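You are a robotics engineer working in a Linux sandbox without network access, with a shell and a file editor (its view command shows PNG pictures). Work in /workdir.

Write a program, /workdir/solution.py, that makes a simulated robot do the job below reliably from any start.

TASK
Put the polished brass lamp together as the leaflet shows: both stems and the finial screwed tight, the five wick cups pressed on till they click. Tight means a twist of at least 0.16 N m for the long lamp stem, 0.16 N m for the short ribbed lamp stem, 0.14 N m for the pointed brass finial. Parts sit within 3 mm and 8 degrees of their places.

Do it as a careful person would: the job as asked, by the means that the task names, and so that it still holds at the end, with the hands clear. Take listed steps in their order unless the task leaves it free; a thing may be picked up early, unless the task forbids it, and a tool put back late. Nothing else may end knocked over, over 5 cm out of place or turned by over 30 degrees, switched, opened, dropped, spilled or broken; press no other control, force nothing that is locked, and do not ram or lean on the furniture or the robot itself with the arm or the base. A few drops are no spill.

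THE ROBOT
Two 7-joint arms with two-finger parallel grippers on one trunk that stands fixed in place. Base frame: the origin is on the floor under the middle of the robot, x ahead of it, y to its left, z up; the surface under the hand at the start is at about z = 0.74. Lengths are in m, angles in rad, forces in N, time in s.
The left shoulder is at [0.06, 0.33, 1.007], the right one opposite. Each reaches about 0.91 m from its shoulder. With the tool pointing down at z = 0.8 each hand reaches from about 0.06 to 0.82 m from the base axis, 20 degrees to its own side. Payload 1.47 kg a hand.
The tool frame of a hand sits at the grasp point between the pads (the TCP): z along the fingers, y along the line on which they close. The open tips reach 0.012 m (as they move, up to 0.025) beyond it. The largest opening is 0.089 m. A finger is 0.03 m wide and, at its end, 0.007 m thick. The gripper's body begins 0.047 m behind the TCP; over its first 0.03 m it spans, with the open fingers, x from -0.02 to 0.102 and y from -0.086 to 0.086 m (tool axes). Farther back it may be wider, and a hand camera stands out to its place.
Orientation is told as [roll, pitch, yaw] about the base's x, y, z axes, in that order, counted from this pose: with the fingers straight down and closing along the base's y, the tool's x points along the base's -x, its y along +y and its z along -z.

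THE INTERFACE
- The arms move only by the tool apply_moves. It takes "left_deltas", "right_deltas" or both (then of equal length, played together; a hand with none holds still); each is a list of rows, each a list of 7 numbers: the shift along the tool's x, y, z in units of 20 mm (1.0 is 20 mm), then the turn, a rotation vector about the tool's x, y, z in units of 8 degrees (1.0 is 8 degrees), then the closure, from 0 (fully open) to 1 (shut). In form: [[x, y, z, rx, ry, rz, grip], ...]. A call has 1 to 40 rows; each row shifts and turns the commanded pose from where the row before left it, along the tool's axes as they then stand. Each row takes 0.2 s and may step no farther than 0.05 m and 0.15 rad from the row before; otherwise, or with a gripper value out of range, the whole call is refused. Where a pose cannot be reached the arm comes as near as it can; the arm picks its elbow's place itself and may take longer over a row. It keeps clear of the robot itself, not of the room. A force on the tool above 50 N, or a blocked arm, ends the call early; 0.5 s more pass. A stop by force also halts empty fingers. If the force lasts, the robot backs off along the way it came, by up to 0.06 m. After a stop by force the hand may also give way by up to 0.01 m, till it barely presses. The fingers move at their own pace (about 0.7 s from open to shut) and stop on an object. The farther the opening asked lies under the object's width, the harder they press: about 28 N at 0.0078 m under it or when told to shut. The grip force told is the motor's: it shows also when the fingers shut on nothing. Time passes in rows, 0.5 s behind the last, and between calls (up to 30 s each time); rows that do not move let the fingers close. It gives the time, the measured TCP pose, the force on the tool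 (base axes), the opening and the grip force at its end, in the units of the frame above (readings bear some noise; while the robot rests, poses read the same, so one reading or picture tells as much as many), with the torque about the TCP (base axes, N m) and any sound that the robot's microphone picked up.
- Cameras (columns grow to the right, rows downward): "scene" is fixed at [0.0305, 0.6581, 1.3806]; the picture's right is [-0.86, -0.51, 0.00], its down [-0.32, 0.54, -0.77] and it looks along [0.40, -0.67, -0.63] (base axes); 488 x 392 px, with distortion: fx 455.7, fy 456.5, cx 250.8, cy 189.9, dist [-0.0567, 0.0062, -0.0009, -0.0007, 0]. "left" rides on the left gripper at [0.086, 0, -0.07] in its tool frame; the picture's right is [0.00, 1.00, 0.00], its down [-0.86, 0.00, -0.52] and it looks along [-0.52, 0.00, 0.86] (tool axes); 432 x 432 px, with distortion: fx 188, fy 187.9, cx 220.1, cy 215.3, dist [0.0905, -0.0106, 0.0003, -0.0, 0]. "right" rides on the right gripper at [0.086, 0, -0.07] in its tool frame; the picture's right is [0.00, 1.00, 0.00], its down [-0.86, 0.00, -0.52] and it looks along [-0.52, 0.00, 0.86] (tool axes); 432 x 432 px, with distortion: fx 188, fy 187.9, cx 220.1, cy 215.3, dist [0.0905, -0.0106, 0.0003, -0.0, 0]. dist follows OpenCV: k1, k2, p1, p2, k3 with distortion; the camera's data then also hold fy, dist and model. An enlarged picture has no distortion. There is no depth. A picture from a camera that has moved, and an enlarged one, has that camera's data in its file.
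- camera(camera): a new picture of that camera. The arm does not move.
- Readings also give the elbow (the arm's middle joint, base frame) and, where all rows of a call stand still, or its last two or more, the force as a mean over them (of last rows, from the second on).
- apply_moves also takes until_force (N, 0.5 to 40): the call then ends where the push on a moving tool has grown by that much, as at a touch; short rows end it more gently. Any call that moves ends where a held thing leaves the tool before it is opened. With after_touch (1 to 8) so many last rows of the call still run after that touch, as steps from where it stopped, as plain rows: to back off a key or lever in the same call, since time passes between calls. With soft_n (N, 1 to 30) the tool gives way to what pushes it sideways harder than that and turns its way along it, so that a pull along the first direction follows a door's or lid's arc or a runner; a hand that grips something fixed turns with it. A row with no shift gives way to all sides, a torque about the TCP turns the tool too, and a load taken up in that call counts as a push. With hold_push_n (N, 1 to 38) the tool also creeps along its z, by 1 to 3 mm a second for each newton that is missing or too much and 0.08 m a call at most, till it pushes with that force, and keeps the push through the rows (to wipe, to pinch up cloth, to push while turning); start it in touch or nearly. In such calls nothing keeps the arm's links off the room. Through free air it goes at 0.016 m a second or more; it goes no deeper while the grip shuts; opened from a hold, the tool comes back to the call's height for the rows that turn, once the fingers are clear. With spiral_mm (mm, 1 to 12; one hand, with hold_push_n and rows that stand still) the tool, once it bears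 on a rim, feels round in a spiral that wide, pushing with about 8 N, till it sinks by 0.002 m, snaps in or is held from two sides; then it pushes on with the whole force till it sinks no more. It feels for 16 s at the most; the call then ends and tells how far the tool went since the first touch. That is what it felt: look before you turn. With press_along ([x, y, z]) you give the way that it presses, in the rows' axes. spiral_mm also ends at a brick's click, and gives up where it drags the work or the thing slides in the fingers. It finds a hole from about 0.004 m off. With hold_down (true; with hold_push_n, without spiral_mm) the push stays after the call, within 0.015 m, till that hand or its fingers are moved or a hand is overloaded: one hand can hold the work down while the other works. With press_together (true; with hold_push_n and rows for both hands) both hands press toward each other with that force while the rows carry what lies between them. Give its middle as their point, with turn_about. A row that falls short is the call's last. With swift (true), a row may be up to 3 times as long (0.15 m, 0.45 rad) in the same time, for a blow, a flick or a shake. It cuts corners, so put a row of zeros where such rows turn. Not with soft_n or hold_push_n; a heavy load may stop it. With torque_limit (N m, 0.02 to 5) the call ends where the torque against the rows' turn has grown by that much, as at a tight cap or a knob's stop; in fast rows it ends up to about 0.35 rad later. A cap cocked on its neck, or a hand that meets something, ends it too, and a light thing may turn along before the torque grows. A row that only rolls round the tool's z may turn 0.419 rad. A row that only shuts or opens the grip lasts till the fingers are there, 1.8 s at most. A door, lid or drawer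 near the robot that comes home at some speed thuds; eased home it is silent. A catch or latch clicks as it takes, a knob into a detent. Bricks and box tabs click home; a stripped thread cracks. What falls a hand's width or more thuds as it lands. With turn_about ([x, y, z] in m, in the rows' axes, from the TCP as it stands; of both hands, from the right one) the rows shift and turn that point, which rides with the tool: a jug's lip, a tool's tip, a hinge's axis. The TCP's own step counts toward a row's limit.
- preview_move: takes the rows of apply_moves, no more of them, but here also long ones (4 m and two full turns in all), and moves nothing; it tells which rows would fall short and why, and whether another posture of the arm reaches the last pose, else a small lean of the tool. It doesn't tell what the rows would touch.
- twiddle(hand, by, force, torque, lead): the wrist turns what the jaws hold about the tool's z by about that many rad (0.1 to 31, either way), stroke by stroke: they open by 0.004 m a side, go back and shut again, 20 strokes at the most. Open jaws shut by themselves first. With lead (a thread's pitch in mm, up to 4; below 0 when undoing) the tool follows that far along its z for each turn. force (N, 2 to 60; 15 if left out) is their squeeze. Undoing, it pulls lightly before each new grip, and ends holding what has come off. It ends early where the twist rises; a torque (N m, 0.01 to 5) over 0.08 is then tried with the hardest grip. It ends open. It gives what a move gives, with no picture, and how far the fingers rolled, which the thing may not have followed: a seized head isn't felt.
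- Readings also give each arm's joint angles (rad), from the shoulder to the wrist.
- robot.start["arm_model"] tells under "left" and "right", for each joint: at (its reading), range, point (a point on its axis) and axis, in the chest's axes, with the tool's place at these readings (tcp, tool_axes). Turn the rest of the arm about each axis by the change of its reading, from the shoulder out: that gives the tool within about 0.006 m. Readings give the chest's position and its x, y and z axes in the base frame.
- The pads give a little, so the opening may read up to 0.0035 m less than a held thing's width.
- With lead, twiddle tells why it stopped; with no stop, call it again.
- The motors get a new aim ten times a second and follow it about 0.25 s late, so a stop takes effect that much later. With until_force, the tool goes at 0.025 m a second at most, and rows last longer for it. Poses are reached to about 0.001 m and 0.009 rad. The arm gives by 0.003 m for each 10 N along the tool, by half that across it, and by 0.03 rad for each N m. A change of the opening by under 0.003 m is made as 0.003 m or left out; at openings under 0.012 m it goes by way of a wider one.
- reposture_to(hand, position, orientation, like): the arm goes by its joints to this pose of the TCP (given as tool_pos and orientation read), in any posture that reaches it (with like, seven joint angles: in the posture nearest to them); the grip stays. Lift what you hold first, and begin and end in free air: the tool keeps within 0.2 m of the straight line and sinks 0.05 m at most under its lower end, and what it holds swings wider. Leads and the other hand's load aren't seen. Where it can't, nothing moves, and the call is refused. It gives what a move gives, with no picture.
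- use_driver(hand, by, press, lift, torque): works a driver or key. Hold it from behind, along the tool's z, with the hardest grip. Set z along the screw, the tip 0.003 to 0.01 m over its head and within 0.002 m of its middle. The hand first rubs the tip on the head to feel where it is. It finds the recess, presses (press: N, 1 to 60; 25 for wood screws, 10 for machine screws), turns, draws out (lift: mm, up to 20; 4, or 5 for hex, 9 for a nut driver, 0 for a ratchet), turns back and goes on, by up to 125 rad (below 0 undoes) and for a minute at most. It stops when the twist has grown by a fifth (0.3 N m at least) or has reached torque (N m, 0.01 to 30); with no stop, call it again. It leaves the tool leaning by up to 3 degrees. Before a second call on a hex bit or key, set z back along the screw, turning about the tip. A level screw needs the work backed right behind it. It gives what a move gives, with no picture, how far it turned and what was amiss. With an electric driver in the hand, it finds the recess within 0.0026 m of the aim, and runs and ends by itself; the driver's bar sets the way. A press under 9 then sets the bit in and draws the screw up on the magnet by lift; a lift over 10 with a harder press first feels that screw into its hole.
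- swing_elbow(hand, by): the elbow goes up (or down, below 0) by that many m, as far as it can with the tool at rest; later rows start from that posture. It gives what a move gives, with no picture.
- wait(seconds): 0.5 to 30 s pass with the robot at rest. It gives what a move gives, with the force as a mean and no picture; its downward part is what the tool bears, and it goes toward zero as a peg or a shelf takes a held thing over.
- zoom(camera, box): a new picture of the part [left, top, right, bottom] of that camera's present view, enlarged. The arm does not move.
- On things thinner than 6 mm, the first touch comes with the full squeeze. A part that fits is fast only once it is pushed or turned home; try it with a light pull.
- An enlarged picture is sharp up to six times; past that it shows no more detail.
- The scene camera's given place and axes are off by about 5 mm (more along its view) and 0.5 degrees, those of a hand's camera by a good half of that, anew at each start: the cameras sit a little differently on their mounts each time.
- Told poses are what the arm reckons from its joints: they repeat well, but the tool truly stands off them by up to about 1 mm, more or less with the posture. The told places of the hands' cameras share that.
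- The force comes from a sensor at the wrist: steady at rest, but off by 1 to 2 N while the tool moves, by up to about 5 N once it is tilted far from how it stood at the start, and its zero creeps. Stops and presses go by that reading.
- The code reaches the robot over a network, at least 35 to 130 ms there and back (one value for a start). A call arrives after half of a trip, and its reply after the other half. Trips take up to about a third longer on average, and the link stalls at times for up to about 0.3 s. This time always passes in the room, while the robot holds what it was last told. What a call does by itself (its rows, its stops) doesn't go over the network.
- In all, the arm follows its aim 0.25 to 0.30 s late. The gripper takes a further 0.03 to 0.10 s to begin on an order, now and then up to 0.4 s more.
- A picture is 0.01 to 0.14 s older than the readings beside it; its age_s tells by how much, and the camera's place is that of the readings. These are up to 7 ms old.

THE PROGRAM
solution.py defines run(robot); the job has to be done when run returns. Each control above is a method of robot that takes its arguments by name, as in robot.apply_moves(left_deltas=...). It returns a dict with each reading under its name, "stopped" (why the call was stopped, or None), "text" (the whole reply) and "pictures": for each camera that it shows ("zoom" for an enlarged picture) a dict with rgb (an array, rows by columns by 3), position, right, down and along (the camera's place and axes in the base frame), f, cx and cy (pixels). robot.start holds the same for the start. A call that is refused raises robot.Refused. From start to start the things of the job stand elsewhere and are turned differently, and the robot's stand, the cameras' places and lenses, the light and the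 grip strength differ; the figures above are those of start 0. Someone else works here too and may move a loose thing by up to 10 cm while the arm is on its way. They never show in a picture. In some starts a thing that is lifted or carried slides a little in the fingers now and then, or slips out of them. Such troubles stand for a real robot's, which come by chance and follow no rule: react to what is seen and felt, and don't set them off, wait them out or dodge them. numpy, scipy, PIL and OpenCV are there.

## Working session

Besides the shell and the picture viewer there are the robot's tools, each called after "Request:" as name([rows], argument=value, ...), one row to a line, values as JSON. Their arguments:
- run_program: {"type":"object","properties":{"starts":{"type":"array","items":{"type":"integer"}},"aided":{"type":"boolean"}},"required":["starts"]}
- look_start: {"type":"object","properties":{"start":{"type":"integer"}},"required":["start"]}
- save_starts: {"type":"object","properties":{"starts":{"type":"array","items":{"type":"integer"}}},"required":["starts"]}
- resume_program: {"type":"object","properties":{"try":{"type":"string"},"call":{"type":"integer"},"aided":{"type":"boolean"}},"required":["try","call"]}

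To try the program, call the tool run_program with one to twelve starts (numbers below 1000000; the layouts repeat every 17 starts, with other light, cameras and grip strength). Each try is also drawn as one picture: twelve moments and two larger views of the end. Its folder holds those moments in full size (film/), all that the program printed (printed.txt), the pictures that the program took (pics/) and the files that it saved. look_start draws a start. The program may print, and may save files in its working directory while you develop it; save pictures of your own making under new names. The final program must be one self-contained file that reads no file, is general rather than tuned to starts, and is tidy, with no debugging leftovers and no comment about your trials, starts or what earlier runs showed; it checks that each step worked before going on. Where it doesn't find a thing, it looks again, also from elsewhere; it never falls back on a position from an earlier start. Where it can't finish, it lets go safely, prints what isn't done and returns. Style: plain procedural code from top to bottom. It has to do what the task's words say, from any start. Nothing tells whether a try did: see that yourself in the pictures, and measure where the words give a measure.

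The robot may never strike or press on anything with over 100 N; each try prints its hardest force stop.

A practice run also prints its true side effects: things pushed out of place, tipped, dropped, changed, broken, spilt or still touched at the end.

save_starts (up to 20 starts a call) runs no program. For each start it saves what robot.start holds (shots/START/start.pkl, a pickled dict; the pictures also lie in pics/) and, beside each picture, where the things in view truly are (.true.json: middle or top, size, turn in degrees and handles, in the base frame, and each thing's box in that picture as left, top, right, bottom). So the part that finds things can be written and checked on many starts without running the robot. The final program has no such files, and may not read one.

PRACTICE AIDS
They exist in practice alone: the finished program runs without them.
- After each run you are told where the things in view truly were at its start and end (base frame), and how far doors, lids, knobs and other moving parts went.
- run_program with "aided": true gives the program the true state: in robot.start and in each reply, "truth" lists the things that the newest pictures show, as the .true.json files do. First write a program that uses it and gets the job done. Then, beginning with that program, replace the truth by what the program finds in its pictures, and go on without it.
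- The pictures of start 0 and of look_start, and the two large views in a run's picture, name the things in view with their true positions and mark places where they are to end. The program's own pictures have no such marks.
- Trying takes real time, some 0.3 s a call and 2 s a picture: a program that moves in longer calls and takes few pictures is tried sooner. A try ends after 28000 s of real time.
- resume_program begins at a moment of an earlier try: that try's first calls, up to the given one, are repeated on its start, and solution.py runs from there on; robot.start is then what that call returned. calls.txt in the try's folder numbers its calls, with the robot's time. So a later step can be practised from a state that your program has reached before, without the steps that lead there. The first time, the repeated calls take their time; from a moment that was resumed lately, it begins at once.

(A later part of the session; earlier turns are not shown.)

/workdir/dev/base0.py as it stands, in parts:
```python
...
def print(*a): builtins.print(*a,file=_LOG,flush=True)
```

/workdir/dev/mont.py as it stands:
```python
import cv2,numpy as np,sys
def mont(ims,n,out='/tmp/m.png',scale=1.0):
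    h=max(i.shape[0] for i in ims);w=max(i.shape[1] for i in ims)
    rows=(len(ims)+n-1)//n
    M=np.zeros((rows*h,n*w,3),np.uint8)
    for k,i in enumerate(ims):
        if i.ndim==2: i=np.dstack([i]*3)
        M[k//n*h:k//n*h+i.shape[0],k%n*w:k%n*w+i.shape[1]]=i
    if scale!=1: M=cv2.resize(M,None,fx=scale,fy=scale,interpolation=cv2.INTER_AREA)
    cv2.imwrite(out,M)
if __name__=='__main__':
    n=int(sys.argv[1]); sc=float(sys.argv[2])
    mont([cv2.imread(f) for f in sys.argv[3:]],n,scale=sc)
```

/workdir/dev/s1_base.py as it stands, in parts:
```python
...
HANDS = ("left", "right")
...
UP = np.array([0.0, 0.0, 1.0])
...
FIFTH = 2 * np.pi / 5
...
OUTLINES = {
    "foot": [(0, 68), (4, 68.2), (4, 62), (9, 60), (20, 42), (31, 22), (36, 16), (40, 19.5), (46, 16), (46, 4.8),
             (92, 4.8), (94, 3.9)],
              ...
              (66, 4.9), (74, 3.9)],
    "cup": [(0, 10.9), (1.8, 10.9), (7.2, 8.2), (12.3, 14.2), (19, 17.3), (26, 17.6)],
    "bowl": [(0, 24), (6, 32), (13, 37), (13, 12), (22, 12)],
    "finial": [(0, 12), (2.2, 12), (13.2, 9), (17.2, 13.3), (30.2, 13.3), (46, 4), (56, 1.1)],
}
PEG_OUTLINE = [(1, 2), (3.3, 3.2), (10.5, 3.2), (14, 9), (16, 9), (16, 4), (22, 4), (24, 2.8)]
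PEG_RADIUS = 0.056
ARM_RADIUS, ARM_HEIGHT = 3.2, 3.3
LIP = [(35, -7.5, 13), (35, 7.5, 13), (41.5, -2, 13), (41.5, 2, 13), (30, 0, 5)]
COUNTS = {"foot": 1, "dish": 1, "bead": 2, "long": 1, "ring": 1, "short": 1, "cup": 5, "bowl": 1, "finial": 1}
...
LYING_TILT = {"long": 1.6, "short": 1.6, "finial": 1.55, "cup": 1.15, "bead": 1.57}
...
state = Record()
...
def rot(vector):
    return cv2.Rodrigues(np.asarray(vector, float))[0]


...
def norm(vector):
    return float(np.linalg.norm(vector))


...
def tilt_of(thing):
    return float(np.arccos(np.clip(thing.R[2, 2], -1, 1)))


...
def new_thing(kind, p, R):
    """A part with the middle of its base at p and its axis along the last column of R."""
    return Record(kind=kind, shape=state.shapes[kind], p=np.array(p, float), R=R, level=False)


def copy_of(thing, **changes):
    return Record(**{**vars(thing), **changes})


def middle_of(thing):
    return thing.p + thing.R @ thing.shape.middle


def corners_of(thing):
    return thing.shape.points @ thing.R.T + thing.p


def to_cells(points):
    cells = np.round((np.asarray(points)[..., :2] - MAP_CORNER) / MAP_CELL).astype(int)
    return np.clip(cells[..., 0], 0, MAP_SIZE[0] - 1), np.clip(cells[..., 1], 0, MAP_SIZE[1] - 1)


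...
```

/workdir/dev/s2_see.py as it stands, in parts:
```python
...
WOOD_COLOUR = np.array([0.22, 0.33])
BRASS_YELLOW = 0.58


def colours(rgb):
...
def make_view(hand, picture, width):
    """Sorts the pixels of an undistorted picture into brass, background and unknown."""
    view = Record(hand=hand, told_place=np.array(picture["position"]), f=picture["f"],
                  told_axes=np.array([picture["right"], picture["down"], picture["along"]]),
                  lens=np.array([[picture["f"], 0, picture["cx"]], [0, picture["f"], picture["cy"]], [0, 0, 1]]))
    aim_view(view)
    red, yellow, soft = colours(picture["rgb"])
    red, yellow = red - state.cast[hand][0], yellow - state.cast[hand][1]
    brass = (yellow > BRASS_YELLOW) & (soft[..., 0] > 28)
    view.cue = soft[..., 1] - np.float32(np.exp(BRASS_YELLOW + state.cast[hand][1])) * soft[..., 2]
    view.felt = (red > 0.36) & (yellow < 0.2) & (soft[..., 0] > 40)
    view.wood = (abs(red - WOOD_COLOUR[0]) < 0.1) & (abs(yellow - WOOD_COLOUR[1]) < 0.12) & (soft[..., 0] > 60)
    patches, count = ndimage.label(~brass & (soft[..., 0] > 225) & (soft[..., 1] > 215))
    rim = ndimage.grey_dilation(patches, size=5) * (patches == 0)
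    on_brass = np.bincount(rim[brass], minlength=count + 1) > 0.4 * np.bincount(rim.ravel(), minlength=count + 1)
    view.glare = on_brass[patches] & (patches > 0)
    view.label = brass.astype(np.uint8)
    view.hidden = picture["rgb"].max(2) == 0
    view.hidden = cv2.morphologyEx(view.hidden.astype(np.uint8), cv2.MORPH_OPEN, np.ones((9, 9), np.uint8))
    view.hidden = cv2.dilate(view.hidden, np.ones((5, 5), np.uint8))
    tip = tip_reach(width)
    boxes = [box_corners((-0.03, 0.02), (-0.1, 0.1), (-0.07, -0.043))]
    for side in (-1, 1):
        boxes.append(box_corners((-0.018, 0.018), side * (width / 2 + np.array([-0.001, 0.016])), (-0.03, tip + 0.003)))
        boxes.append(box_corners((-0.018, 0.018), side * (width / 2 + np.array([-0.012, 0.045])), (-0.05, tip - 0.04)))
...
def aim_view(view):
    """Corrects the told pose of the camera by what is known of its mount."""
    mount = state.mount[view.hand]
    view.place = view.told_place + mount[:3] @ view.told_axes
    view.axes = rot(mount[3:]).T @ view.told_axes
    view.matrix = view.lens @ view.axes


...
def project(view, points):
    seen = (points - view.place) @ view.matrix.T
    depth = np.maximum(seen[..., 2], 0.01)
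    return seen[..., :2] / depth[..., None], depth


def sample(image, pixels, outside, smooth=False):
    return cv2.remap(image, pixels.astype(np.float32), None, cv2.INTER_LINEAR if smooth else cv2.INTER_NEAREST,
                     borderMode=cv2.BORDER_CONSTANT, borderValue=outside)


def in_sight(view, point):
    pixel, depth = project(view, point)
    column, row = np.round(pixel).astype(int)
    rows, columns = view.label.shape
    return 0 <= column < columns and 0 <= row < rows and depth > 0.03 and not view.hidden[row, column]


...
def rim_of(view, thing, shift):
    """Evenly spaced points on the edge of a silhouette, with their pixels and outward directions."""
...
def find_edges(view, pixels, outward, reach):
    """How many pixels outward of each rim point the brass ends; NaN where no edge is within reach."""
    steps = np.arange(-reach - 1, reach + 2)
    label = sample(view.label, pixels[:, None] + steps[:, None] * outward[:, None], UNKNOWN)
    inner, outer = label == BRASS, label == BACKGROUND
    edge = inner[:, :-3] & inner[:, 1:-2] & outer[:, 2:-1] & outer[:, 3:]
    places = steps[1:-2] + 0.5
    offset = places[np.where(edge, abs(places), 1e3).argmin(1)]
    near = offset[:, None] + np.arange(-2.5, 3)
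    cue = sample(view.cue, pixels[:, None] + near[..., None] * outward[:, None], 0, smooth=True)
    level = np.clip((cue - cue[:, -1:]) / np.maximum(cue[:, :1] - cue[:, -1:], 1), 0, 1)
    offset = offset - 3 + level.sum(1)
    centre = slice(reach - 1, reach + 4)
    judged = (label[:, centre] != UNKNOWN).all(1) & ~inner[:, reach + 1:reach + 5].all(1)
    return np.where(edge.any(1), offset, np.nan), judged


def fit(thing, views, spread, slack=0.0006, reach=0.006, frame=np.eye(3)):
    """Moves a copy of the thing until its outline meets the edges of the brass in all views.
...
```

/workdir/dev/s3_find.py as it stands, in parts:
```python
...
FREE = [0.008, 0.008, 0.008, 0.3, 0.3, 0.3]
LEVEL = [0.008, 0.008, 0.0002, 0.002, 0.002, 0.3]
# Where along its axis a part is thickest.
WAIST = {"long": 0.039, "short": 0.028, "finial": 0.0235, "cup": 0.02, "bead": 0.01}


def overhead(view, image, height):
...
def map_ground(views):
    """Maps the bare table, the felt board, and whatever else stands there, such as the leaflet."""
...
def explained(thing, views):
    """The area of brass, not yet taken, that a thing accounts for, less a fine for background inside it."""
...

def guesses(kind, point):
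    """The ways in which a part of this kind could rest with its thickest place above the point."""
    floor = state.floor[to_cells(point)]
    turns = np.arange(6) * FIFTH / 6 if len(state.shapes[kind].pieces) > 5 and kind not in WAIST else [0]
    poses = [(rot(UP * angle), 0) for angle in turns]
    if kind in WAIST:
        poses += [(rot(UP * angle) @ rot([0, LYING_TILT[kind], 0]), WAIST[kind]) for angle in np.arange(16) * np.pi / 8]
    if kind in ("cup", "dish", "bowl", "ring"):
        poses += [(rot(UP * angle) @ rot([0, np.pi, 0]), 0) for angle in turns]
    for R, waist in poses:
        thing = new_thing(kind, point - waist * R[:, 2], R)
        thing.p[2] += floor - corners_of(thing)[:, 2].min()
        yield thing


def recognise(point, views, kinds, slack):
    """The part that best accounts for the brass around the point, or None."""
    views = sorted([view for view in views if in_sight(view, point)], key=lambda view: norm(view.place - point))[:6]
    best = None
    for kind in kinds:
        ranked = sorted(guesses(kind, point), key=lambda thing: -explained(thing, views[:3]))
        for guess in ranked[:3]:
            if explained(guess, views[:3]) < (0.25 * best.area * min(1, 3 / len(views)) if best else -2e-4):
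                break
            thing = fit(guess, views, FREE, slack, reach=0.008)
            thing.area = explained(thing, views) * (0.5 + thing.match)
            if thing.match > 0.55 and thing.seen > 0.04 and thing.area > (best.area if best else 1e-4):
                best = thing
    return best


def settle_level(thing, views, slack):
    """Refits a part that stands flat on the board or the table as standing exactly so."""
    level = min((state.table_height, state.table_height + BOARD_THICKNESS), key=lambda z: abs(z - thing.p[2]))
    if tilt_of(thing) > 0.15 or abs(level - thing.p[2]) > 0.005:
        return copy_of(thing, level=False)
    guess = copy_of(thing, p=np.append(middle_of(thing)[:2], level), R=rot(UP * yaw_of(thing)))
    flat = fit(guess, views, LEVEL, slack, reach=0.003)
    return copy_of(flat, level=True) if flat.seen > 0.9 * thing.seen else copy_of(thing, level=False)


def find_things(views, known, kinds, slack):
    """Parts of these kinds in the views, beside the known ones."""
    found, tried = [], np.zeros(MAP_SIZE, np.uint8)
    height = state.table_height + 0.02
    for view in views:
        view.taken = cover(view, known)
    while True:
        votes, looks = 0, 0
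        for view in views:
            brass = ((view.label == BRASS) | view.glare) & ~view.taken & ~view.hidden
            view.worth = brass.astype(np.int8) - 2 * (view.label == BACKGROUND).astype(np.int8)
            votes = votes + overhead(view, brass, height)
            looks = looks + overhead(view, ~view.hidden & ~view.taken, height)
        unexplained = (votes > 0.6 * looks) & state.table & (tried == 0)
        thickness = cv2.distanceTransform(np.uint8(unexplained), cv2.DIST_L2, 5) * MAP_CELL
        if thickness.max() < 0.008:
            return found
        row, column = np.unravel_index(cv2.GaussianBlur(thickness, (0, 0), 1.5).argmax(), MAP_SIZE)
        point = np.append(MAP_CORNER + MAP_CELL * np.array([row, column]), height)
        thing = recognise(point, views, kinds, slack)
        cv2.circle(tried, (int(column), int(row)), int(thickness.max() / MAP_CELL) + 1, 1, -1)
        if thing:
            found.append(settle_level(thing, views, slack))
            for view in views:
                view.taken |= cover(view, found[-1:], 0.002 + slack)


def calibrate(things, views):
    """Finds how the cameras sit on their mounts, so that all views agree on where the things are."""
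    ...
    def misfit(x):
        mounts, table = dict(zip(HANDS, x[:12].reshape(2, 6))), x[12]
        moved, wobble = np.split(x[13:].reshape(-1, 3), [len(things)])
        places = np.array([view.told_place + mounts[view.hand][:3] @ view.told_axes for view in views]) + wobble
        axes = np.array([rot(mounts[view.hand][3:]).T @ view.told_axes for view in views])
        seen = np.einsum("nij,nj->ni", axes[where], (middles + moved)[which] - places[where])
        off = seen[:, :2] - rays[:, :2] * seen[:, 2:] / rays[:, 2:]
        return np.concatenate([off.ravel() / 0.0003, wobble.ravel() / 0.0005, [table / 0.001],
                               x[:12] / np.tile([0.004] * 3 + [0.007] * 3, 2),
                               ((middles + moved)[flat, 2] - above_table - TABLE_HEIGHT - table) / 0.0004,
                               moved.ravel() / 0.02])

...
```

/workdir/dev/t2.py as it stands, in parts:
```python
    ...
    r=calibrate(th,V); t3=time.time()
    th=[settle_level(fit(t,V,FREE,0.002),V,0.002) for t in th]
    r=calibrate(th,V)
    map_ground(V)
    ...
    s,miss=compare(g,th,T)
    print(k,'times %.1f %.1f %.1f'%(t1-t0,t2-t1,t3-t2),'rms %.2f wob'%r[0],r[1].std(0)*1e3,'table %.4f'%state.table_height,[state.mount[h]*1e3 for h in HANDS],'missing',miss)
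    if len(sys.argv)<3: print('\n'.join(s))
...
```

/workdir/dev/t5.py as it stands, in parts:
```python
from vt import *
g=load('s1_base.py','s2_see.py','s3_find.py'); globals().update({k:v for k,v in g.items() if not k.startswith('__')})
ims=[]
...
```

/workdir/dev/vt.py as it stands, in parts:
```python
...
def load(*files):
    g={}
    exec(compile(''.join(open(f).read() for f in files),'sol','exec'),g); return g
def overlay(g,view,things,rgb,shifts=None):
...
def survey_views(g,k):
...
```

View /tmp/m.png

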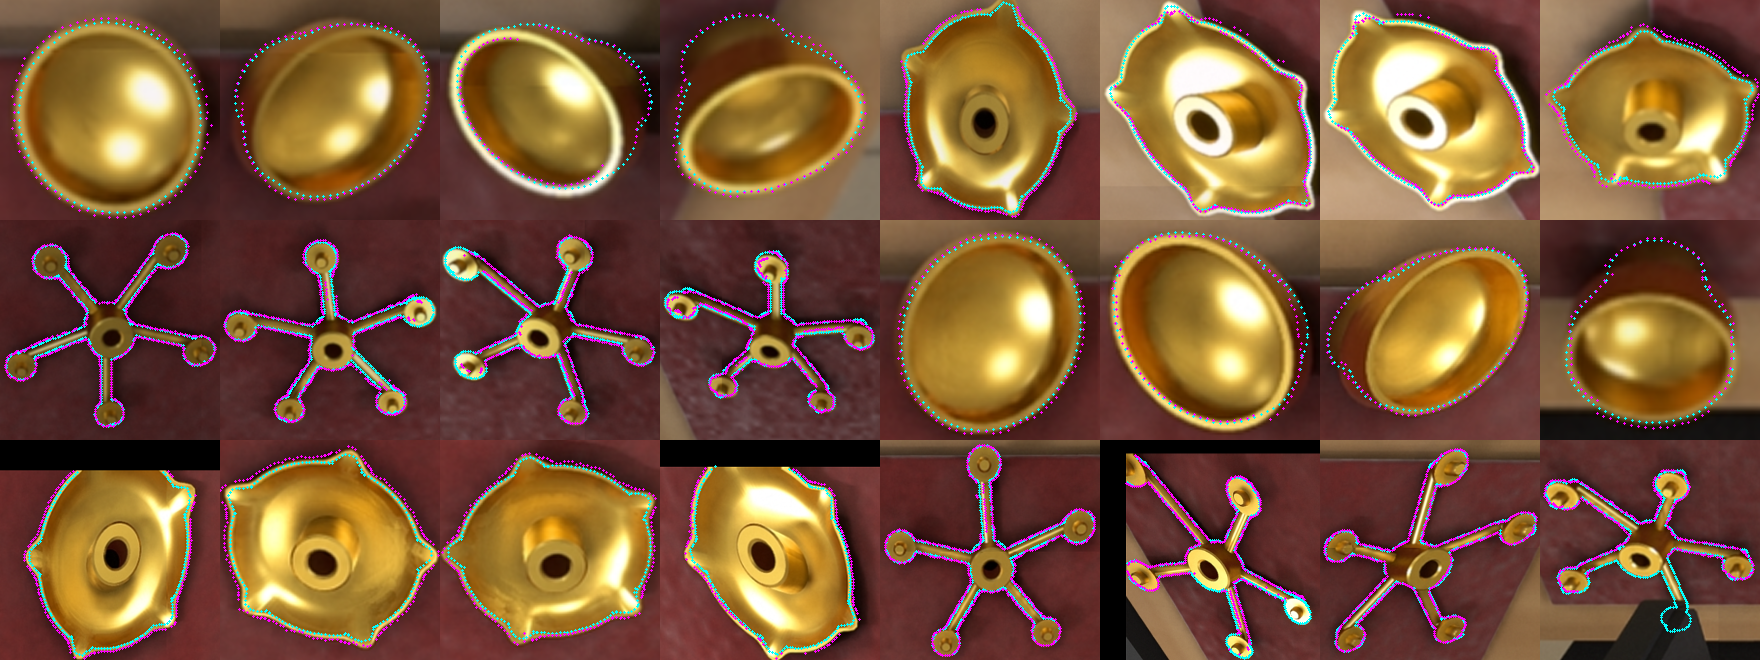

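```bash
cd /workdir/dev; python3 - <<'E'
s=open('s2_see.py').read()
s=s.replace('''    view.cue = soft[..., 1] - np.float32(np.exp(BRASS_YELLOW + state.cast[hand][1])) * soft[..., 2]
''','''    linear = cv2.GaussianBlur(((picture["rgb"] + np.float32(6)) / 255) ** GAMMA, (0, 0), 0.6)
    view.cue = linear[..., 1] - np.float32(np.exp(GAMMA * (BRASS_YELLOW + state.cast[hand][1]))) * linear[..., 2]
    view.blue = soft[..., 2].astype(np.float16).astype(np.float32)
''').replace('BRASS_YELLOW = 0.58\n','BRASS_YELLOW = 0.58\nGAMMA = 2.2\n')
s=s.replace("np.maximum(cue[:, :1] - cue[:, -1:], 1), 0, 1)","np.maximum(cue[:, :1] - cue[:, -1:], 1e-4), 0, 1)")
s=s.replace('''    return np.where(edge.any(1), offset, np.nan), judged
''','''    blue = sample(view.blue, pixels[:, None] + (offset[:, None] + np.arange(0, 8))[..., None] * outward[:, None], 0)
    glaring = blue[:, :4].max(1) > 1.15 * blue[:, 5:].max(1) + 10
    return np.where(edge.any(1) & ~glaring, offset, np.nan), judged & ~glaring
''')
open('s2_see.py','w').write(s)
E
cat > t6.py <<'E'
from vt import *
g=load('s1_base.py','s2_see.py','s3_find.py'); globals().update({k:v for k,v in g.items() if not k.startswith('__')})
for gam in map(float,sys.argv[1:]):
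  g['GAMMA']=gam; G={k:[] for k in COUNTS}; M={k:[] for k in COUNTS}; out=[]
  for k in (0,2,3,6,7):
    V,T=survey_views(g,k); P,state.mount=pickle.load(open(f'/tmp/poses{k}.pkl','rb')); [aim_view(v) for v in V]
    th=[copy_of(new_thing(a,p,R),level=l) for a,p,R,l in P]
    th=[fit(t,V,LEVEL if t.level else FREE,0.002,reach=0.003) for t in th]; r=calibrate(th,V)
    th=[fit(t,V,LEVEL if t.level else FREE,0.0006,reach=0.003) for t in th]
    E=np.array([middle_of(t)-min(T,key=lambda c:norm(middle_of(t)-c)) for t in th if t.level and t.kind not in('ring','bowl')])[:,:2]*1e3
    out.append('rms %.2f err %s sd %s'%(r[0],E.mean(0),E.std(0)))
    for t in th:
        M[t.kind].append(t.match)
        for s in t.sightings:
            v=s.view; P,u,n,d=rim_of(v,t,s.shift)
            if len(P)==0 or d.mean()>0.45: continue
            off,_=find_edges(v,u,n,7); G[t.kind].append((off*d/v.f*1e3)[np.isfinite(off)])
  print(gam,'\n'.join(out))
  print(' '.join('%s %.2f±%.2f m%.2f'%(k,np.median(np.hstack(x)),1.48*np.median(abs(np.hstack(x)-np.median(np.hstack(x)))),np.mean(M[k])) for k,x in G.items()))
E
python3 t6.py 1 1.5 2.2
```

```text
1.0 rms 0.23 err [0.87 0.35] sd [0.46 0.36]
rms 0.22 err [0.46 0.27] sd [0.27 0.3 ]
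rms 0.19 err [-0.34 -1.45] sd [0.46 0.49]
rms 0.28 err [-0.64 -0.42] sd [0.26 0.2 ]
rms 0.27 err [ 0.08 -0.13] sd [0.16 0.23]
foot -0.06±0.41 m0.89 dish 0.32±0.28 m0.95 bead -0.04±0.32 m0.98 long 0.00±0.39 m0.90 ring 0.23±0.51 m0.82 short -0.16±0.42 m0.85 cup 0.21±0.58 m0.86 bowl 1.71±0.88 m0.81 finial -0.18±0.42 m0.86
1.5 rms 0.23 err [0.9  0.33] sd [0.44 0.35]
rms 0.23 err [0.48 0.26] sd [0.25 0.32]
rms 0.19 err [-0.33 -1.44] sd [0.44 0.5 ]
rms 0.23 err [-0.63 -0.46] sd [0.28 0.18]
rms 0.27 err [ 0.09 -0.14] sd [0.17 0.24]
foot -0.08±0.38 m0.89 dish 0.22±0.28 m0.95 bead -0.09±0.34 m0.97 long -0.04±0.42 m0.90 ring 0.12±0.48 m0.82 short -0.17±0.43 m0.86 cup 0.24±0.53 m0.87 bowl 1.56±0.83 m0.82 finial -0.16±0.42 m0.86
2.2 rms 0.23 err [0.92 0.32] sd [0.4  0.35]
rms 0.22 err [0.54 0.24] sd [0.23 0.33]
rms 0.19 err [-0.32 -1.38] sd [0.41 0.47]
rms 0.28 err [-0.58 -0.48] sd [0.33 0.19]
rms 0.22 err [ 0.09 -0.14] sd [0.2  0.25]
foot -0.15±0.40 m0.86 dish 0.08±0.33 m0.94 bead -0.14±0.37 m0.94 long -0.12±0.48 m0.89 ring -0.05±0.46 m0.83 short -0.21±0.46 m0.85 cup 0.27±0.48 m0.87 bowl 1.42±0.74 m0.82 finial -0.12±0.45 m0.87
```

```bash
cd /workdir/dev; python3 - <<'E'
s=open('s2_see.py').read()
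a=s.index('    linear = cv2.Gauss'); b=s.index('    view.felt =')
s=s[:a]+'''    view.blue = soft[..., 2].copy()
    view.cue = soft[..., 1] - np.float32(np.exp(BRASS_YELLOW + state.cast[hand][1])) * view.blue
'''+s[b:]
s=s.replace('GAMMA = 2.2\n','').replace("cue[:, -1:], 1e-4)","cue[:, -1:], 1)")
open('s2_see.py','w').write(s)
s=open('s1_base.py').read()
s=s.replace('(13, 37), (13, 12)','(13, 38.3), (13, 12)').replace('LIP = [(35, -7.5, 13), (35, 7.5, 13), (41.5, -2, 13), (41.5, 2, 13), (30, 0, 5)]','LIP = [(37.5, -6.5, 13), (37.5, 6.5, 13), (42.8, -1.8, 13), (42.8, 1.8, 13), (30, 0, 5)]').replace('(19, 17.3), (26, 17.6)','(19, 17.5), (26, 18)')
open('s1_base.py','w').write(s)
E
python3 t4.py | tail -14 | sed 's/np.float64//g'; python3 t2.py 0 1 2 3 4 5 6 7 8 | cut -c1-250
```

```text
4 {'foot': (0.94), 'dish': (0.98), 'bead': (0.99), 'long': (0.92), 'ring': (0.86), 'short': (0.88), 'cup': (0.9), 'bowl': (0.84), 'finial': (0.93)}
    "foot": [(0, 67.7), (4, 68.4), (4, 62), (8.9, 59.9), (20, 42), (31, 22), (36, 16), (39.9, 19.3), (46, 16.2), (46, 4.7), (91.9, 4.7), (94, 4)],
    "dish": [(0, 48), (4, 56), (10, 64.3), (10, 12), (20, 12)],
    "bead": [(0, 10), (2.3, 13.5), (4.4, 14.7), (10.8, 15.8), (15, 15.3), (17.6, 13.2), (20, 9.8)],
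    "long": [(0, 15.5), (3.4, 15.4), (19.5, 8.5), (23.3, 9.3), (27.8, 14.2), (48, 14.6), (55.1, 8.5), (62.2, 9.3), (66, 13.3), (70, 13.8), (70, 4.9), (114.2, 4.8), (122, 3.9)],
    "ring": [(0, 12.4), (24, 13)],
    "short": [(0, 15.7), (3.7, 15.3), (15.1, 9.5), (17.1, 13.4), (37.2, 13.5), (39.9, 10.6), (44, 12.7), (44, 4.9), (66.1, 4.8), (74, 3.8)],
    "cup": [(0, 10.8), (1.8, 10.8), (7.2, 8.3), (12.7, 15), (19.3, 17.5), (26, 18.2)],
    "bowl": [(0, 24), (6.5, 31.5), (13, 38.3), (13, 12), (22, 12)],
    "finial": [(0, 11.8), (2.4, 12), (13.2, 9.1), (17.2, 13.4), (30.2, 13.2), (46, 4), (56, 1.1)],
arm [0.22 1.49 0.23] grow, radial, up
disc [ 0.15  0.01 -0.25] grow, radial, up
peg [ 0.54 -0.05 -1.39] grow, radial, up
[(37, (-0.79)), (39, (1.39)), (41, (1.25))]
0 times 2.8 5.0 0.2 rms 0.23 wob [0.31 0.37 0.32] table 0.7397 [array([ 0.35,  1.84,  1.36, -1.08,  1.39,  1.07]), array([-0.18,  0.33,  8.35, -4.03,  4.25,  2.14])] missing [('cup', 67)]
1 times 3.0 7.5 0.2 rms 0.24 wob [0.12 0.14 0.38] table 0.7396 [array([ 0.05, -0.68, -0.24, -0.14,  5.08,  1.5 ]), array([-0.69, -1.04, -1.99, -3.65, -2.52,  3.14])] missing []
2 times 2.8 5.3 0.2 rms 0.24 wob [0.3  0.42 0.2 ] table 0.7393 [array([ 1.26,  2.93,  2.8 , -0.29, -1.62, -1.8 ]), array([ 0.72,  1.45, -0.52, -3.15,  0.85,  3.65])] missing [('cup', 65)]
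3 times 2.8 7.6 0.2 rms 0.22 wob [0.43 0.54 0.4 ] table 0.7391 [array([-1.36,  0.49, -0.14, -5.21,  3.69, -3.99]), array([ 1.39, -3.76, -0.08,  0.31,  2.11, -2.2 ])] missing []
4 times 2.8 5.3 0.1 rms 0.28 wob [0.67 0.51 0.64] table 0.7388 [array([-1.12, -2.03, -1.49, -1.69,  6.97, -1.22]), array([ 1.1 , -3.27,  2.17, -9.3 ,  0.93, -0.7 ])] missing []
5 times 2.7 4.7 0.2 rms 0.23 wob [0.3  0.24 0.47] table 0.7394 [array([-0.66,  0.04,  2.74,  4.59,  1.57, -0.72]), array([-1.76, -1.93, -5.6 ,  2.39,  2.95, -2.82])] missing []
6 times 2.6 5.2 0.2 rms 0.22 wob [0.35 0.3  0.23] table 0.7400 [array([ 1.34, -1.27, -0.57, -3.95,  2.32, -1.93]), array([ 0.95,  0.19,  0.6 , -7.47, -4.49,  4.37])] missing [('ring', 0)]
7 times 2.8 4.8 0.2 rms 0.19 wob [0.21 0.24 0.26] table 0.7392 [array([ 0.56, -1.4 , -5.9 , -1.8 ,  1.36, -2.9 ]), array([ 3.37, -0.06,  3.5 , -5.22, -1.69,  4.72])] missing []
8 times 2.8 6.0 0.2 rms 0.27 wob [0.72 0.59 0.96] table 0.7399 [array([-1.78,  0.97,  5.46, -6.39,  2.56,  1.35]), array([-0.14, -1.79, -5.71, -5.05, -0.23,  5.73])] missing [('ring', 0), ('cup', 69)]
```

```bash
cd /workdir/dev; python3 - <<'E'
s=open('s1_base.py').read()
s=s.replace('(12.3, 14.2), (19, 17.5), (26, 18)','(12.6, 14.8), (19.2, 17.5), (26, 18.1)').replace('(0, 68), (4, 68.2)','(0, 67.8), (4, 68.3)')
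s=s.replace('LIP = [(37.5, -6.5, 13), (37.5, 6.5, 13), (42.8, -1.8, 13), (42.8, 1.8, 13), (30, 0, 5)]','LIP = [(37.5, -8, 13), (37.5, 8, 13), (43, -2.5, 13), (43, 2.5, 13), (30, 0, 5)]')
s=s.replace('(22, 4), (24, 2.8)]','(22, 4), (23.3, 2.8)]')
open('s1_base.py','w').write(s)
s=open('s3_find.py').read()
a=s.index('def guesses'); b=s.index('def settle_level')
s=s[:a]+'''def guesses(kind, point, views):
    """The likeliest ways in which a part of this kind could rest with its thickest place above the point."""
    turns = np.arange(6) * FIFTH / 6 if len(state.shapes[kind].pieces) > 6 and kind not in WAIST else [0]
    ways = [(0, 0, turns, 2)]
    if kind in WAIST:
        ways.append((LYING_TILT[kind], WAIST[kind], np.arange(16) * np.pi / 8, 3))
    if kind in ("cup", "dish", "bowl", "ring"):
        ways.append((np.pi, 0, turns, 1))
    for tilt, waist, turns, count in ways:
        things = []
        for angle in turns:
            R = rot(UP * angle) @ rot([0, tilt, 0])
            things.append(new_thing(kind, point - waist * R[:, 2], R))
            things[-1].p[2] += state.floor[to_cells(point)] - corners_of(things[-1])[:, 2].min()
        yield from sorted(things, key=lambda thing: -explained(thing, views))[:count]


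def recognise(point, thickness, views, kinds, slack):
    """The part that best accounts for the brass around the point, or None."""
    views = sorted([view for view in views if in_sight(view, point)], key=lambda view: norm(view.place - point))[:5]
    best = None
    for kind in kinds:
        if not 0.45 < thickness / THICKNESS.get(kind, 0.015) < 2.2:
            continue
        for guess in guesses(kind, point, views[:3]):
            thing = fit(guess, views, FREE, slack, reach=0.008)
            if thing.match < 0.4 or thing.seen < 0.04:
                continue
            thing = fit(thing, views, FREE, slack, reach=0.003)
            sunk = state.table_height - corners_of(thing)[:, 2].min() > 0.003 + 2 * slack
            thing.area = explained(thing, views) * thing.match * (1 if thing.R[2, 2] > -0.7 else 0.9)
            if thing.match > 0.65 and not sunk and thing.area > (best.area if best else 1e-4):
                best = thing
    return best


'''+s[b:]
s=s.replace('recognise(point, views, kinds, slack)\n        cv2','recognise(point, thickness.max(), views, kinds, slack)\n        cv2')
s=s.replace('''"bead": 0.01}
''','''"bead": 0.01}
THICKNESS = {"foot": 0.066, "dish": 0.062, "bowl": 0.036}
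''')
s=s.replace("np.tile([0.004] * 3 + [0.007] * 3, 2)","np.tile([0.003, 0.003, 0.006] + [0.006] * 3, 2)")
s=s.replace("if thickness.max() < 0.008:","if thickness.max() < 0.007:")
s=s.replace("            found.append(settle_level(thing, views, slack))","            found.append(settle_level(fit(thing, views, FREE, slack, reach=0.004), views, slack))")
open('s3_find.py','w').write(s)
s=open('t2.py').read()
s=s.replace("""    print(k,'times""","""    print(k,len(th),[x for x,t in zip(s,th) if '!=' in x or t.match<0.7 or abs(eval(x.split(' t')[-1].replace('/','-')))>3],'times""").replace("[state.mount[h]*1e3 for h in HANDS],","")
open('t2.py','w').write(s)
E
python3 t2.py 0 1 2 3 4 5 6 7 8 | cut -c1-350
```

```text
0 13 [] times 3.0 13.7 0.2 rms 0.23 wob [0.31 0.35 0.35] table 0.7395 missing [('cup', 67)]
1 14 ['foot!=dishL m0.56 [ 3.1  1.9 36.7] t1/0'] times 3.0 15.0 0.2 rms 0.26 wob [0.14 0.11 0.24] table 0.7397 missing []
2 14 ['bead!=bowl m0.78 [  89.9 -142.6    6.3] t126/0'] times 3.0 14.6 0.2 rms 0.36 wob [0.36 0.34 0.22] table 0.7392 missing [('cup', 65)]
3 14 ['foot!=dishL m0.61 [ 3.8  1.2 36.4] t1/0'] times 2.7 14.9 0.2 rms 0.22 wob [0.47 0.47 0.33] table 0.7394 missing []
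4 16 ['cup!=bowl m0.46 [-8.7 21.   2.6] t65/0', 'bead!=bowl m0.49 [ 25.8 -25.9 -16.7] t70/0', 'bead!=bowl m0.60 [-14.7 -17.4  -6.4] t124/0'] times 2.8 16.9 0.2 rms 0.18 wob [0.67 0.47 0.53] table 0.7389 missing []
5 13 ['foot!=dish m0.56 [ 3.6  4.8 37.4] t2/0'] times 2.8 15.0 0.2 rms 0.23 wob [0.34 0.21 0.5 ] table 0.7396 missing [('short', 94)]
6 15 ['bead!=finial m0.65 [  60.1 -151.    12.4] t78/116'] times 2.7 14.0 0.2 rms 0.22 wob [0.33 0.3  0.17] table 0.7401 missing []
7 14 [] times 2.8 13.1 0.2 rms 0.19 wob [0.16 0.21 0.22] table 0.7394 missing []
8 15 ['bead!=bowl m0.63 [108.4 -69.9   9.3] t62/19', 'finial!=bowl m0.68 [119.5 -63.7  28.4] t119/19'] times 2.9 16.3 0.2 rms 0.26 wob [0.86 0.6  0.81] table 0.7396 missing [('cup', 69)]
```

```bash
cd /workdir/dev; cat > t7.py <<'E'
from vt import *
src=''.join(open(f).read() for f in('s1_base.py','s2_see.py','s3_find.py'))
src=src.replace("            if thing.match > 0.65","            DBG.append((point,thickness,thing))\n            if thing.match > 0.65")
g={'DBG':[]}; exec(src,g); globals().update({k:v for k,v in g.items() if not k.startswith('__')})
ims=[]
for a in sys.argv[1:]:
    k,x,y=map(float,a.split(',')); V,T=survey_views(g,int(k)); DBG.clear(); map_ground(V); th=find_things(V,[],list(COUNTS),0.003)
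    D=[d for d in DBG if norm(d[0][:2]-[x,y])<0.025]; print(a,len(D),'table',state.table[to_cells([x,y])])
    for p,t,q in sorted(D,key=lambda d:-d[2].area)[:4]: print('  ',p,'%.3f'%t,q.kind,'m%.2f s%.2f a%.1f tilt %d low %.4f'%(q.match,q.seen,q.area*1e4,np.degrees(tilt_of(q)),corners_of(q)[:,2].min()))
    p=np.array([x,y,0.76])
    for v in sorted([v for v in V if in_sight(v,p)],key=lambda v:norm(v.place-p))[:4]:
        u,d=project(v,p); sc=220/(0.16*v.f/d); A=np.array([[sc,0,110-sc*u[0]],[0,sc,110-sc*u[1]]]); im=overlay(g,v,th,v.rgb); im[v.label==2]//=2
        ims+= [cv2.warpAffine(im,A,(220,220)),cv2.warpAffine(np.uint8([0,255,100])[v.label],A,(220,220))]
mont(ims,8)
E
python3 t7.py 0,.477,-.333 1,.544,.234 4,.642,-.359 5,.638,-.08 8,.562,-.165
```

```text
0,.477,-.333 5 table True
   [ 0.48 -0.34  0.76] 0.015 finial m0.45 s0.17 a15.0 tilt 16 low 0.7308
   [ 0.48 -0.34  0.76] 0.015 bead m0.45 s0.15 a14.9 tilt 76 low 0.7409
   [ 0.48 -0.34  0.76] 0.015 bead m0.45 s0.15 a14.5 tilt 105 low 0.7410
   [ 0.48 -0.34  0.76] 0.015 bead m0.47 s0.15 a14.0 tilt 93 low 0.7463
1,.544,.234 0 table True
4,.642,-.359 38 table True
   [ 0.64 -0.34  0.76] 0.017 cup m0.74 s0.10 a38.8 tilt 64 low 0.7532
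   [ 0.64 -0.34  0.76] 0.017 cup m0.66 s0.08 a33.1 tilt 42 low 0.7521
   [ 0.64 -0.34  0.76] 0.017 cup m0.54 s0.09 a27.6 tilt 65 low 0.7533
   [ 0.64 -0.34  0.76] 0.017 cup m0.51 s0.08 a26.2 tilt 62 low 0.7527
5,.638,-.08 8 table True
   [ 0.64 -0.08  0.76] 0.011 short m0.59 s0.46 a35.4 tilt 92 low 0.7374
   [ 0.64 -0.08  0.76] 0.011 finial m0.51 s0.21 a24.9 tilt 83 low 0.7442
   [ 0.64 -0.08  0.76] 0.011 finial m0.49 s0.20 a23.7 tilt 85 low 0.7448
   [ 0.64 -0.08  0.76] 0.011 bead m0.62 s0.14 a23.1 tilt 94 low 0.7449
8,.562,-.165 3 table True
   [ 0.56 -0.17  0.76] 0.014 bead m0.45 s0.17 a11.0 tilt 18 low 0.7454
   [ 0.56 -0.17  0.76] 0.014 bead m0.45 s0.17 a10.8 tilt 58 low 0.7487
   [ 0.56 -0.17  0.76] 0.014 bead m0.47 s0.14 a10.5 tilt 89 low 0.7480
```

View /tmp/m.png

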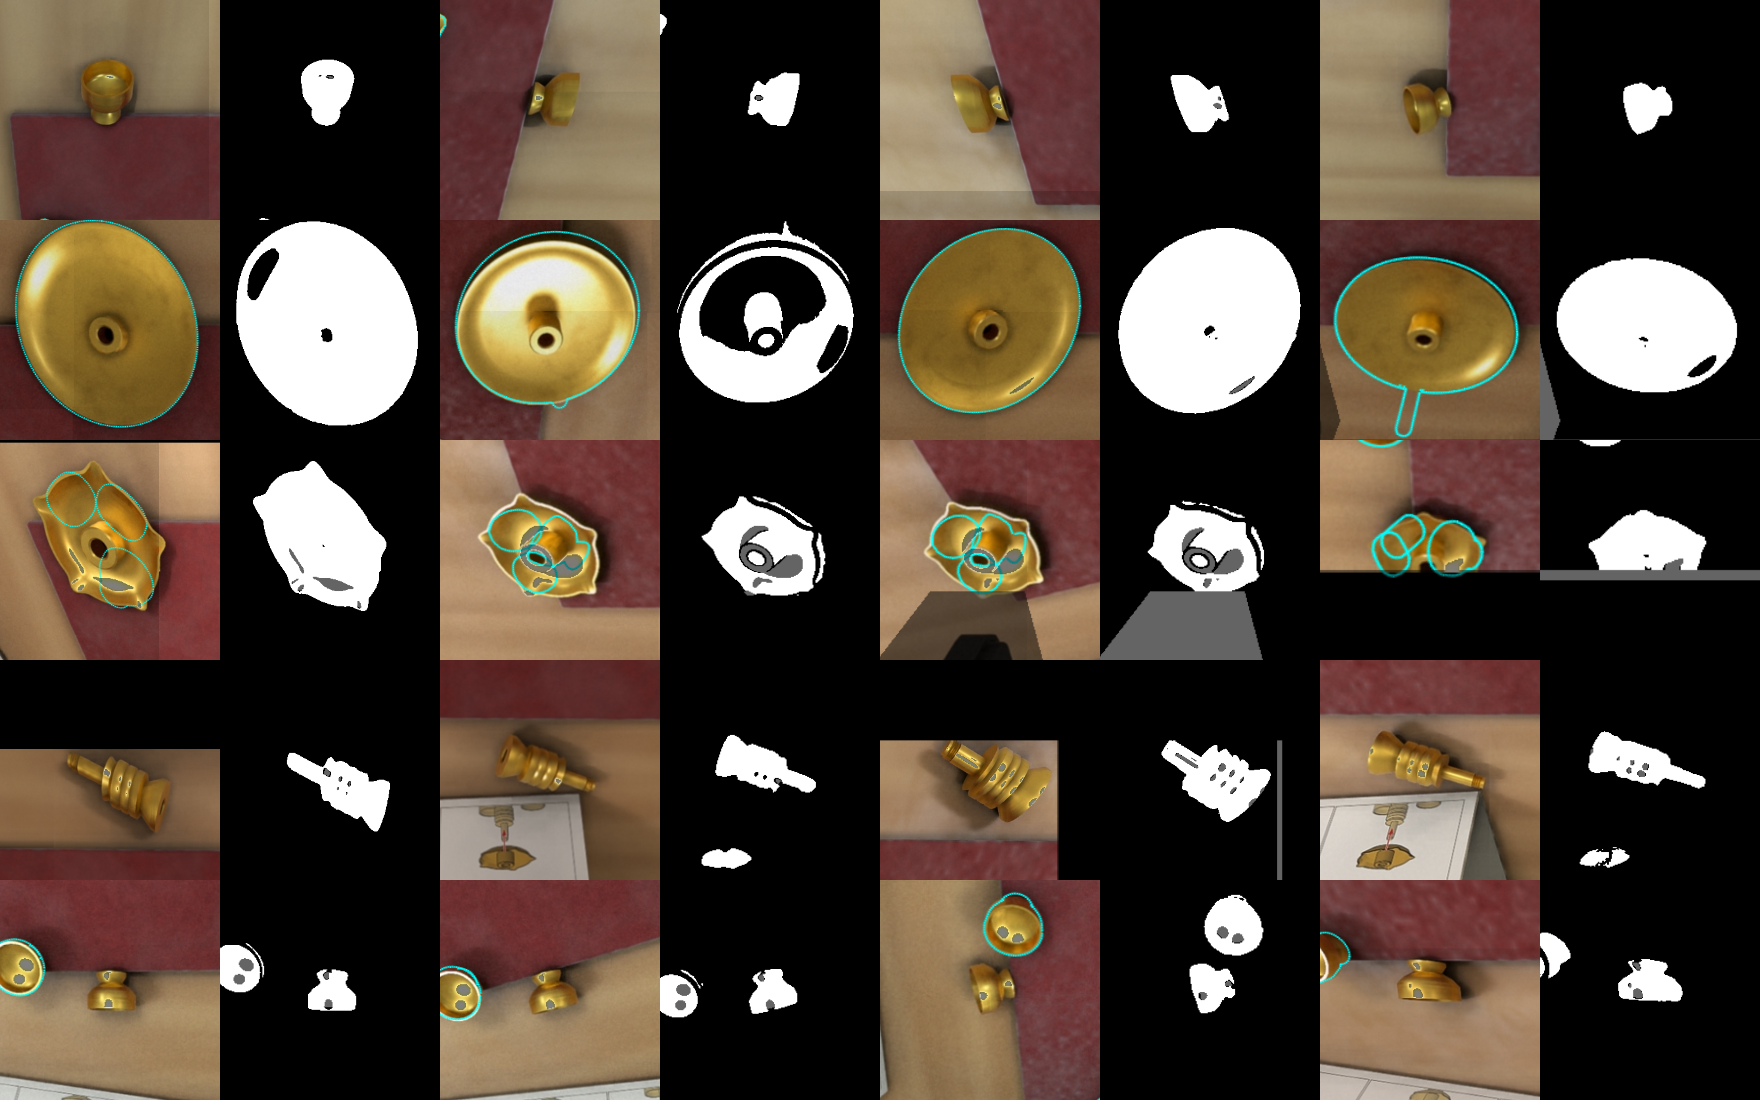

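```bash
cd /workdir/dev; python3 - <<'E'
s=open('s2_see.py').read()
a=s.index('    patches, count = ndimage'); b=s.index('    view.label = brass')
s=s[:a]+'''    patches, count = ndimage.label(~brass & (soft[..., 1] > 195) & (red < 0.13))
    rim = ndimage.grey_dilation(patches, size=9) * (patches == 0)
    on_brass = np.bincount(rim[brass], minlength=count + 1) > 0.3 * np.bincount(rim.ravel(), minlength=count + 1)
    whole = cv2.morphologyEx(np.uint8(brass | (on_brass[patches] & (patches > 0))), cv2.MORPH_CLOSE,
                             cv2.getStructuringElement(cv2.MORPH_ELLIPSE, (7, 7)))
    view.glare = ndimage.binary_fill_holes(whole) & ~brass & ~view.felt
'''+s[b:]
open('s2_see.py','w').write(s)
E
cat > /tmp/d.py <<'E'
import sys; sys.path.insert(0,'/workdir/dev')
from vt import *
g=load('s1_base.py','s2_see.py','s3_find.py'); globals().update({k:v for k,v in g.items() if not k.startswith('__')})
V,T=survey_views(g,0); map_ground(V); find_things(V,[],[],0.003)
p=np.array([0.478,-0.338,0.76]); views=sorted([v for v in V if in_sight(v,p)],key=lambda v:norm(v.place-p))[:5]
print([v.tag for v in views])
for q in guesses('cup',p,views[:3]):
    t=fit(q,views,FREE,0.003,reach=0.008); print(q.R[:,2],middle_of(q)*1e3,'->',t.R[:,2],middle_of(t)*1e3,t.match,[(s.shift*1e3).round() for s in t.sightings])
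E
python3 /tmp/d.py
```

```text
['right4', 'right3', 'right2', 'right0', 'right1']
[0. 0. 1.] [ 478. -338.  753.] -> [-0.3   0.17  0.94] [ 481.05 -343.5   741.75] 0.3674540682414698 [array([ 1., -1., -1.]), array([ 2.,  2., -1.]), array([-3., -5., -2.]), array([1., 7., 1.]), array([ 3., -3.,  2.])]
[-0.84  0.35  0.41] [ 483.9  -340.45  755.26] -> [-0.79  0.43  0.44] [ 482.3  -343.13  752.88] 0.3259668508287293 [array([-0., -0., -0.]), array([ 3.,  4., -2.]), array([-3., -1., -2.]), array([0., 5., 0.]), array([ 2., -3.,  1.])]
[-0.65  0.65  0.41] [ 482.52 -342.52  755.26] -> [-0.71  0.56  0.43] [ 481.51 -344.56  749.47] 0.3656509695290859 [array([0., 1., 1.]), array([ 3.,  4., -2.]), array([-5., -5., -3.]), array([1., 6., 1.]), array([ 4., -4.,  2.])]
[0.65 0.65 0.41] [ 473.48 -342.52  755.26] -> [0.7  0.64 0.32] [ 475.21 -343.45  751.28] 0.40532544378698226 [array([ 3., -0., -1.]), array([ 4.,  2., -2.]), array([-4., -4., -3.]), array([1., 5., 1.]), array([ 2., -0.,  2.])]
[ 0.  0. -1.] [ 478. -338.  753.] -> [-0.03 -0.34 -0.94] [ 480.26 -341.37  750.84] 0.38935574229691877 [array([-0.,  2.,  3.]), array([-1.,  1.,  0.]), array([-4., -6., -2.]), array([2., 8., 1.]), array([ 4., -4.,  2.])]
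```

```bash
cd /workdir/dev; sed -i 's/np.arange(16) \* np.pi \/ 8, 3))/np.arange(16) * np.pi \/ 8, 6 if kind == "cup" else 3))/' s3_find.py
python3 - <<'E'
s=open('t2.py').read()
s=s.replace("th=find_things(V,[],list(COUNTS),0.003)","th=find_things(V,[],['foot','dish','cup','bead','bowl'],0.003); th=[t for t in th if t.level and t.match>0.75]; n1=len(th)")
s=s.replace("    th=[settle_level(fit(t,V,FREE,0.002),V,0.002) for t in th]\n","    map_ground(V); th=find_things(V,[],list(COUNTS),0.001)\n")
s=s.replace("print(k,len(th),","print(k,n1,len(th),'min m %.2f'%min(t.match for t in th),")
open('t2.py','w').write(s)
E
(python3 t2.py 0 1 2 3 > /tmp/a.txt &  python3 t2.py 4 5 6 7 8 > /tmp/b.txt; wait); cat /tmp/a.txt /tmp/b.txt | cut -c1-350
```

```text
0 6 14 min m 0.81 [] times 3.2 8.8 0.2 rms 0.22 wob [0.3  0.35 0.33] table 0.7395 missing []
1 9 15 min m 0.57 ['bead!=cup m0.57 [193.  -58.6   6.1] t45/0'] times 3.2 7.6 0.4 rms 0.25 wob [0.14 0.15 0.26] table 0.7396 missing []
2 9 15 min m 0.69 ['cup!=bowl m0.69 [  91.2 -134.9   18.7] t84/0'] times 3.6 9.9 0.4 rms 0.34 wob [0.34 0.33 0.24] table 0.7392 missing []
3 9 14 min m 0.73 [] times 2.9 9.9 1.4 rms 0.18 wob [0.44 0.43 0.35] table 0.7393 missing []
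4 10 14 min m 0.74 [] times 3.1 9.1 0.6 rms 0.33 wob [0.65 0.5  0.6 ] table 0.7390 missing []
5 8 15 min m 0.65 ['cup!=bowl m0.65 [203.5 -74.   18.1] t102/18'] times 3.0 8.1 0.1 rms 0.22 wob [0.33 0.24 0.4 ] table 0.7395 missing []
6 9 15 min m 0.63 ['bead!=finial m0.63 [  64.9 -146.8    5.8] t42/116'] times 3.3 10.5 0.5 rms 0.21 wob [0.32 0.31 0.17] table 0.7401 missing []
7 8 14 min m 0.86 [] times 3.0 7.9 0.1 rms 0.19 wob [0.16 0.2  0.21] table 0.7394 missing []
8 7 15 min m 0.59 ['cup!=bowl m0.59 [120.2 -69.    9.3] t167/19'] times 2.7 8.7 0.1 rms 0.26 wob [0.86 0.58 0.76] table 0.7396 missing []
```

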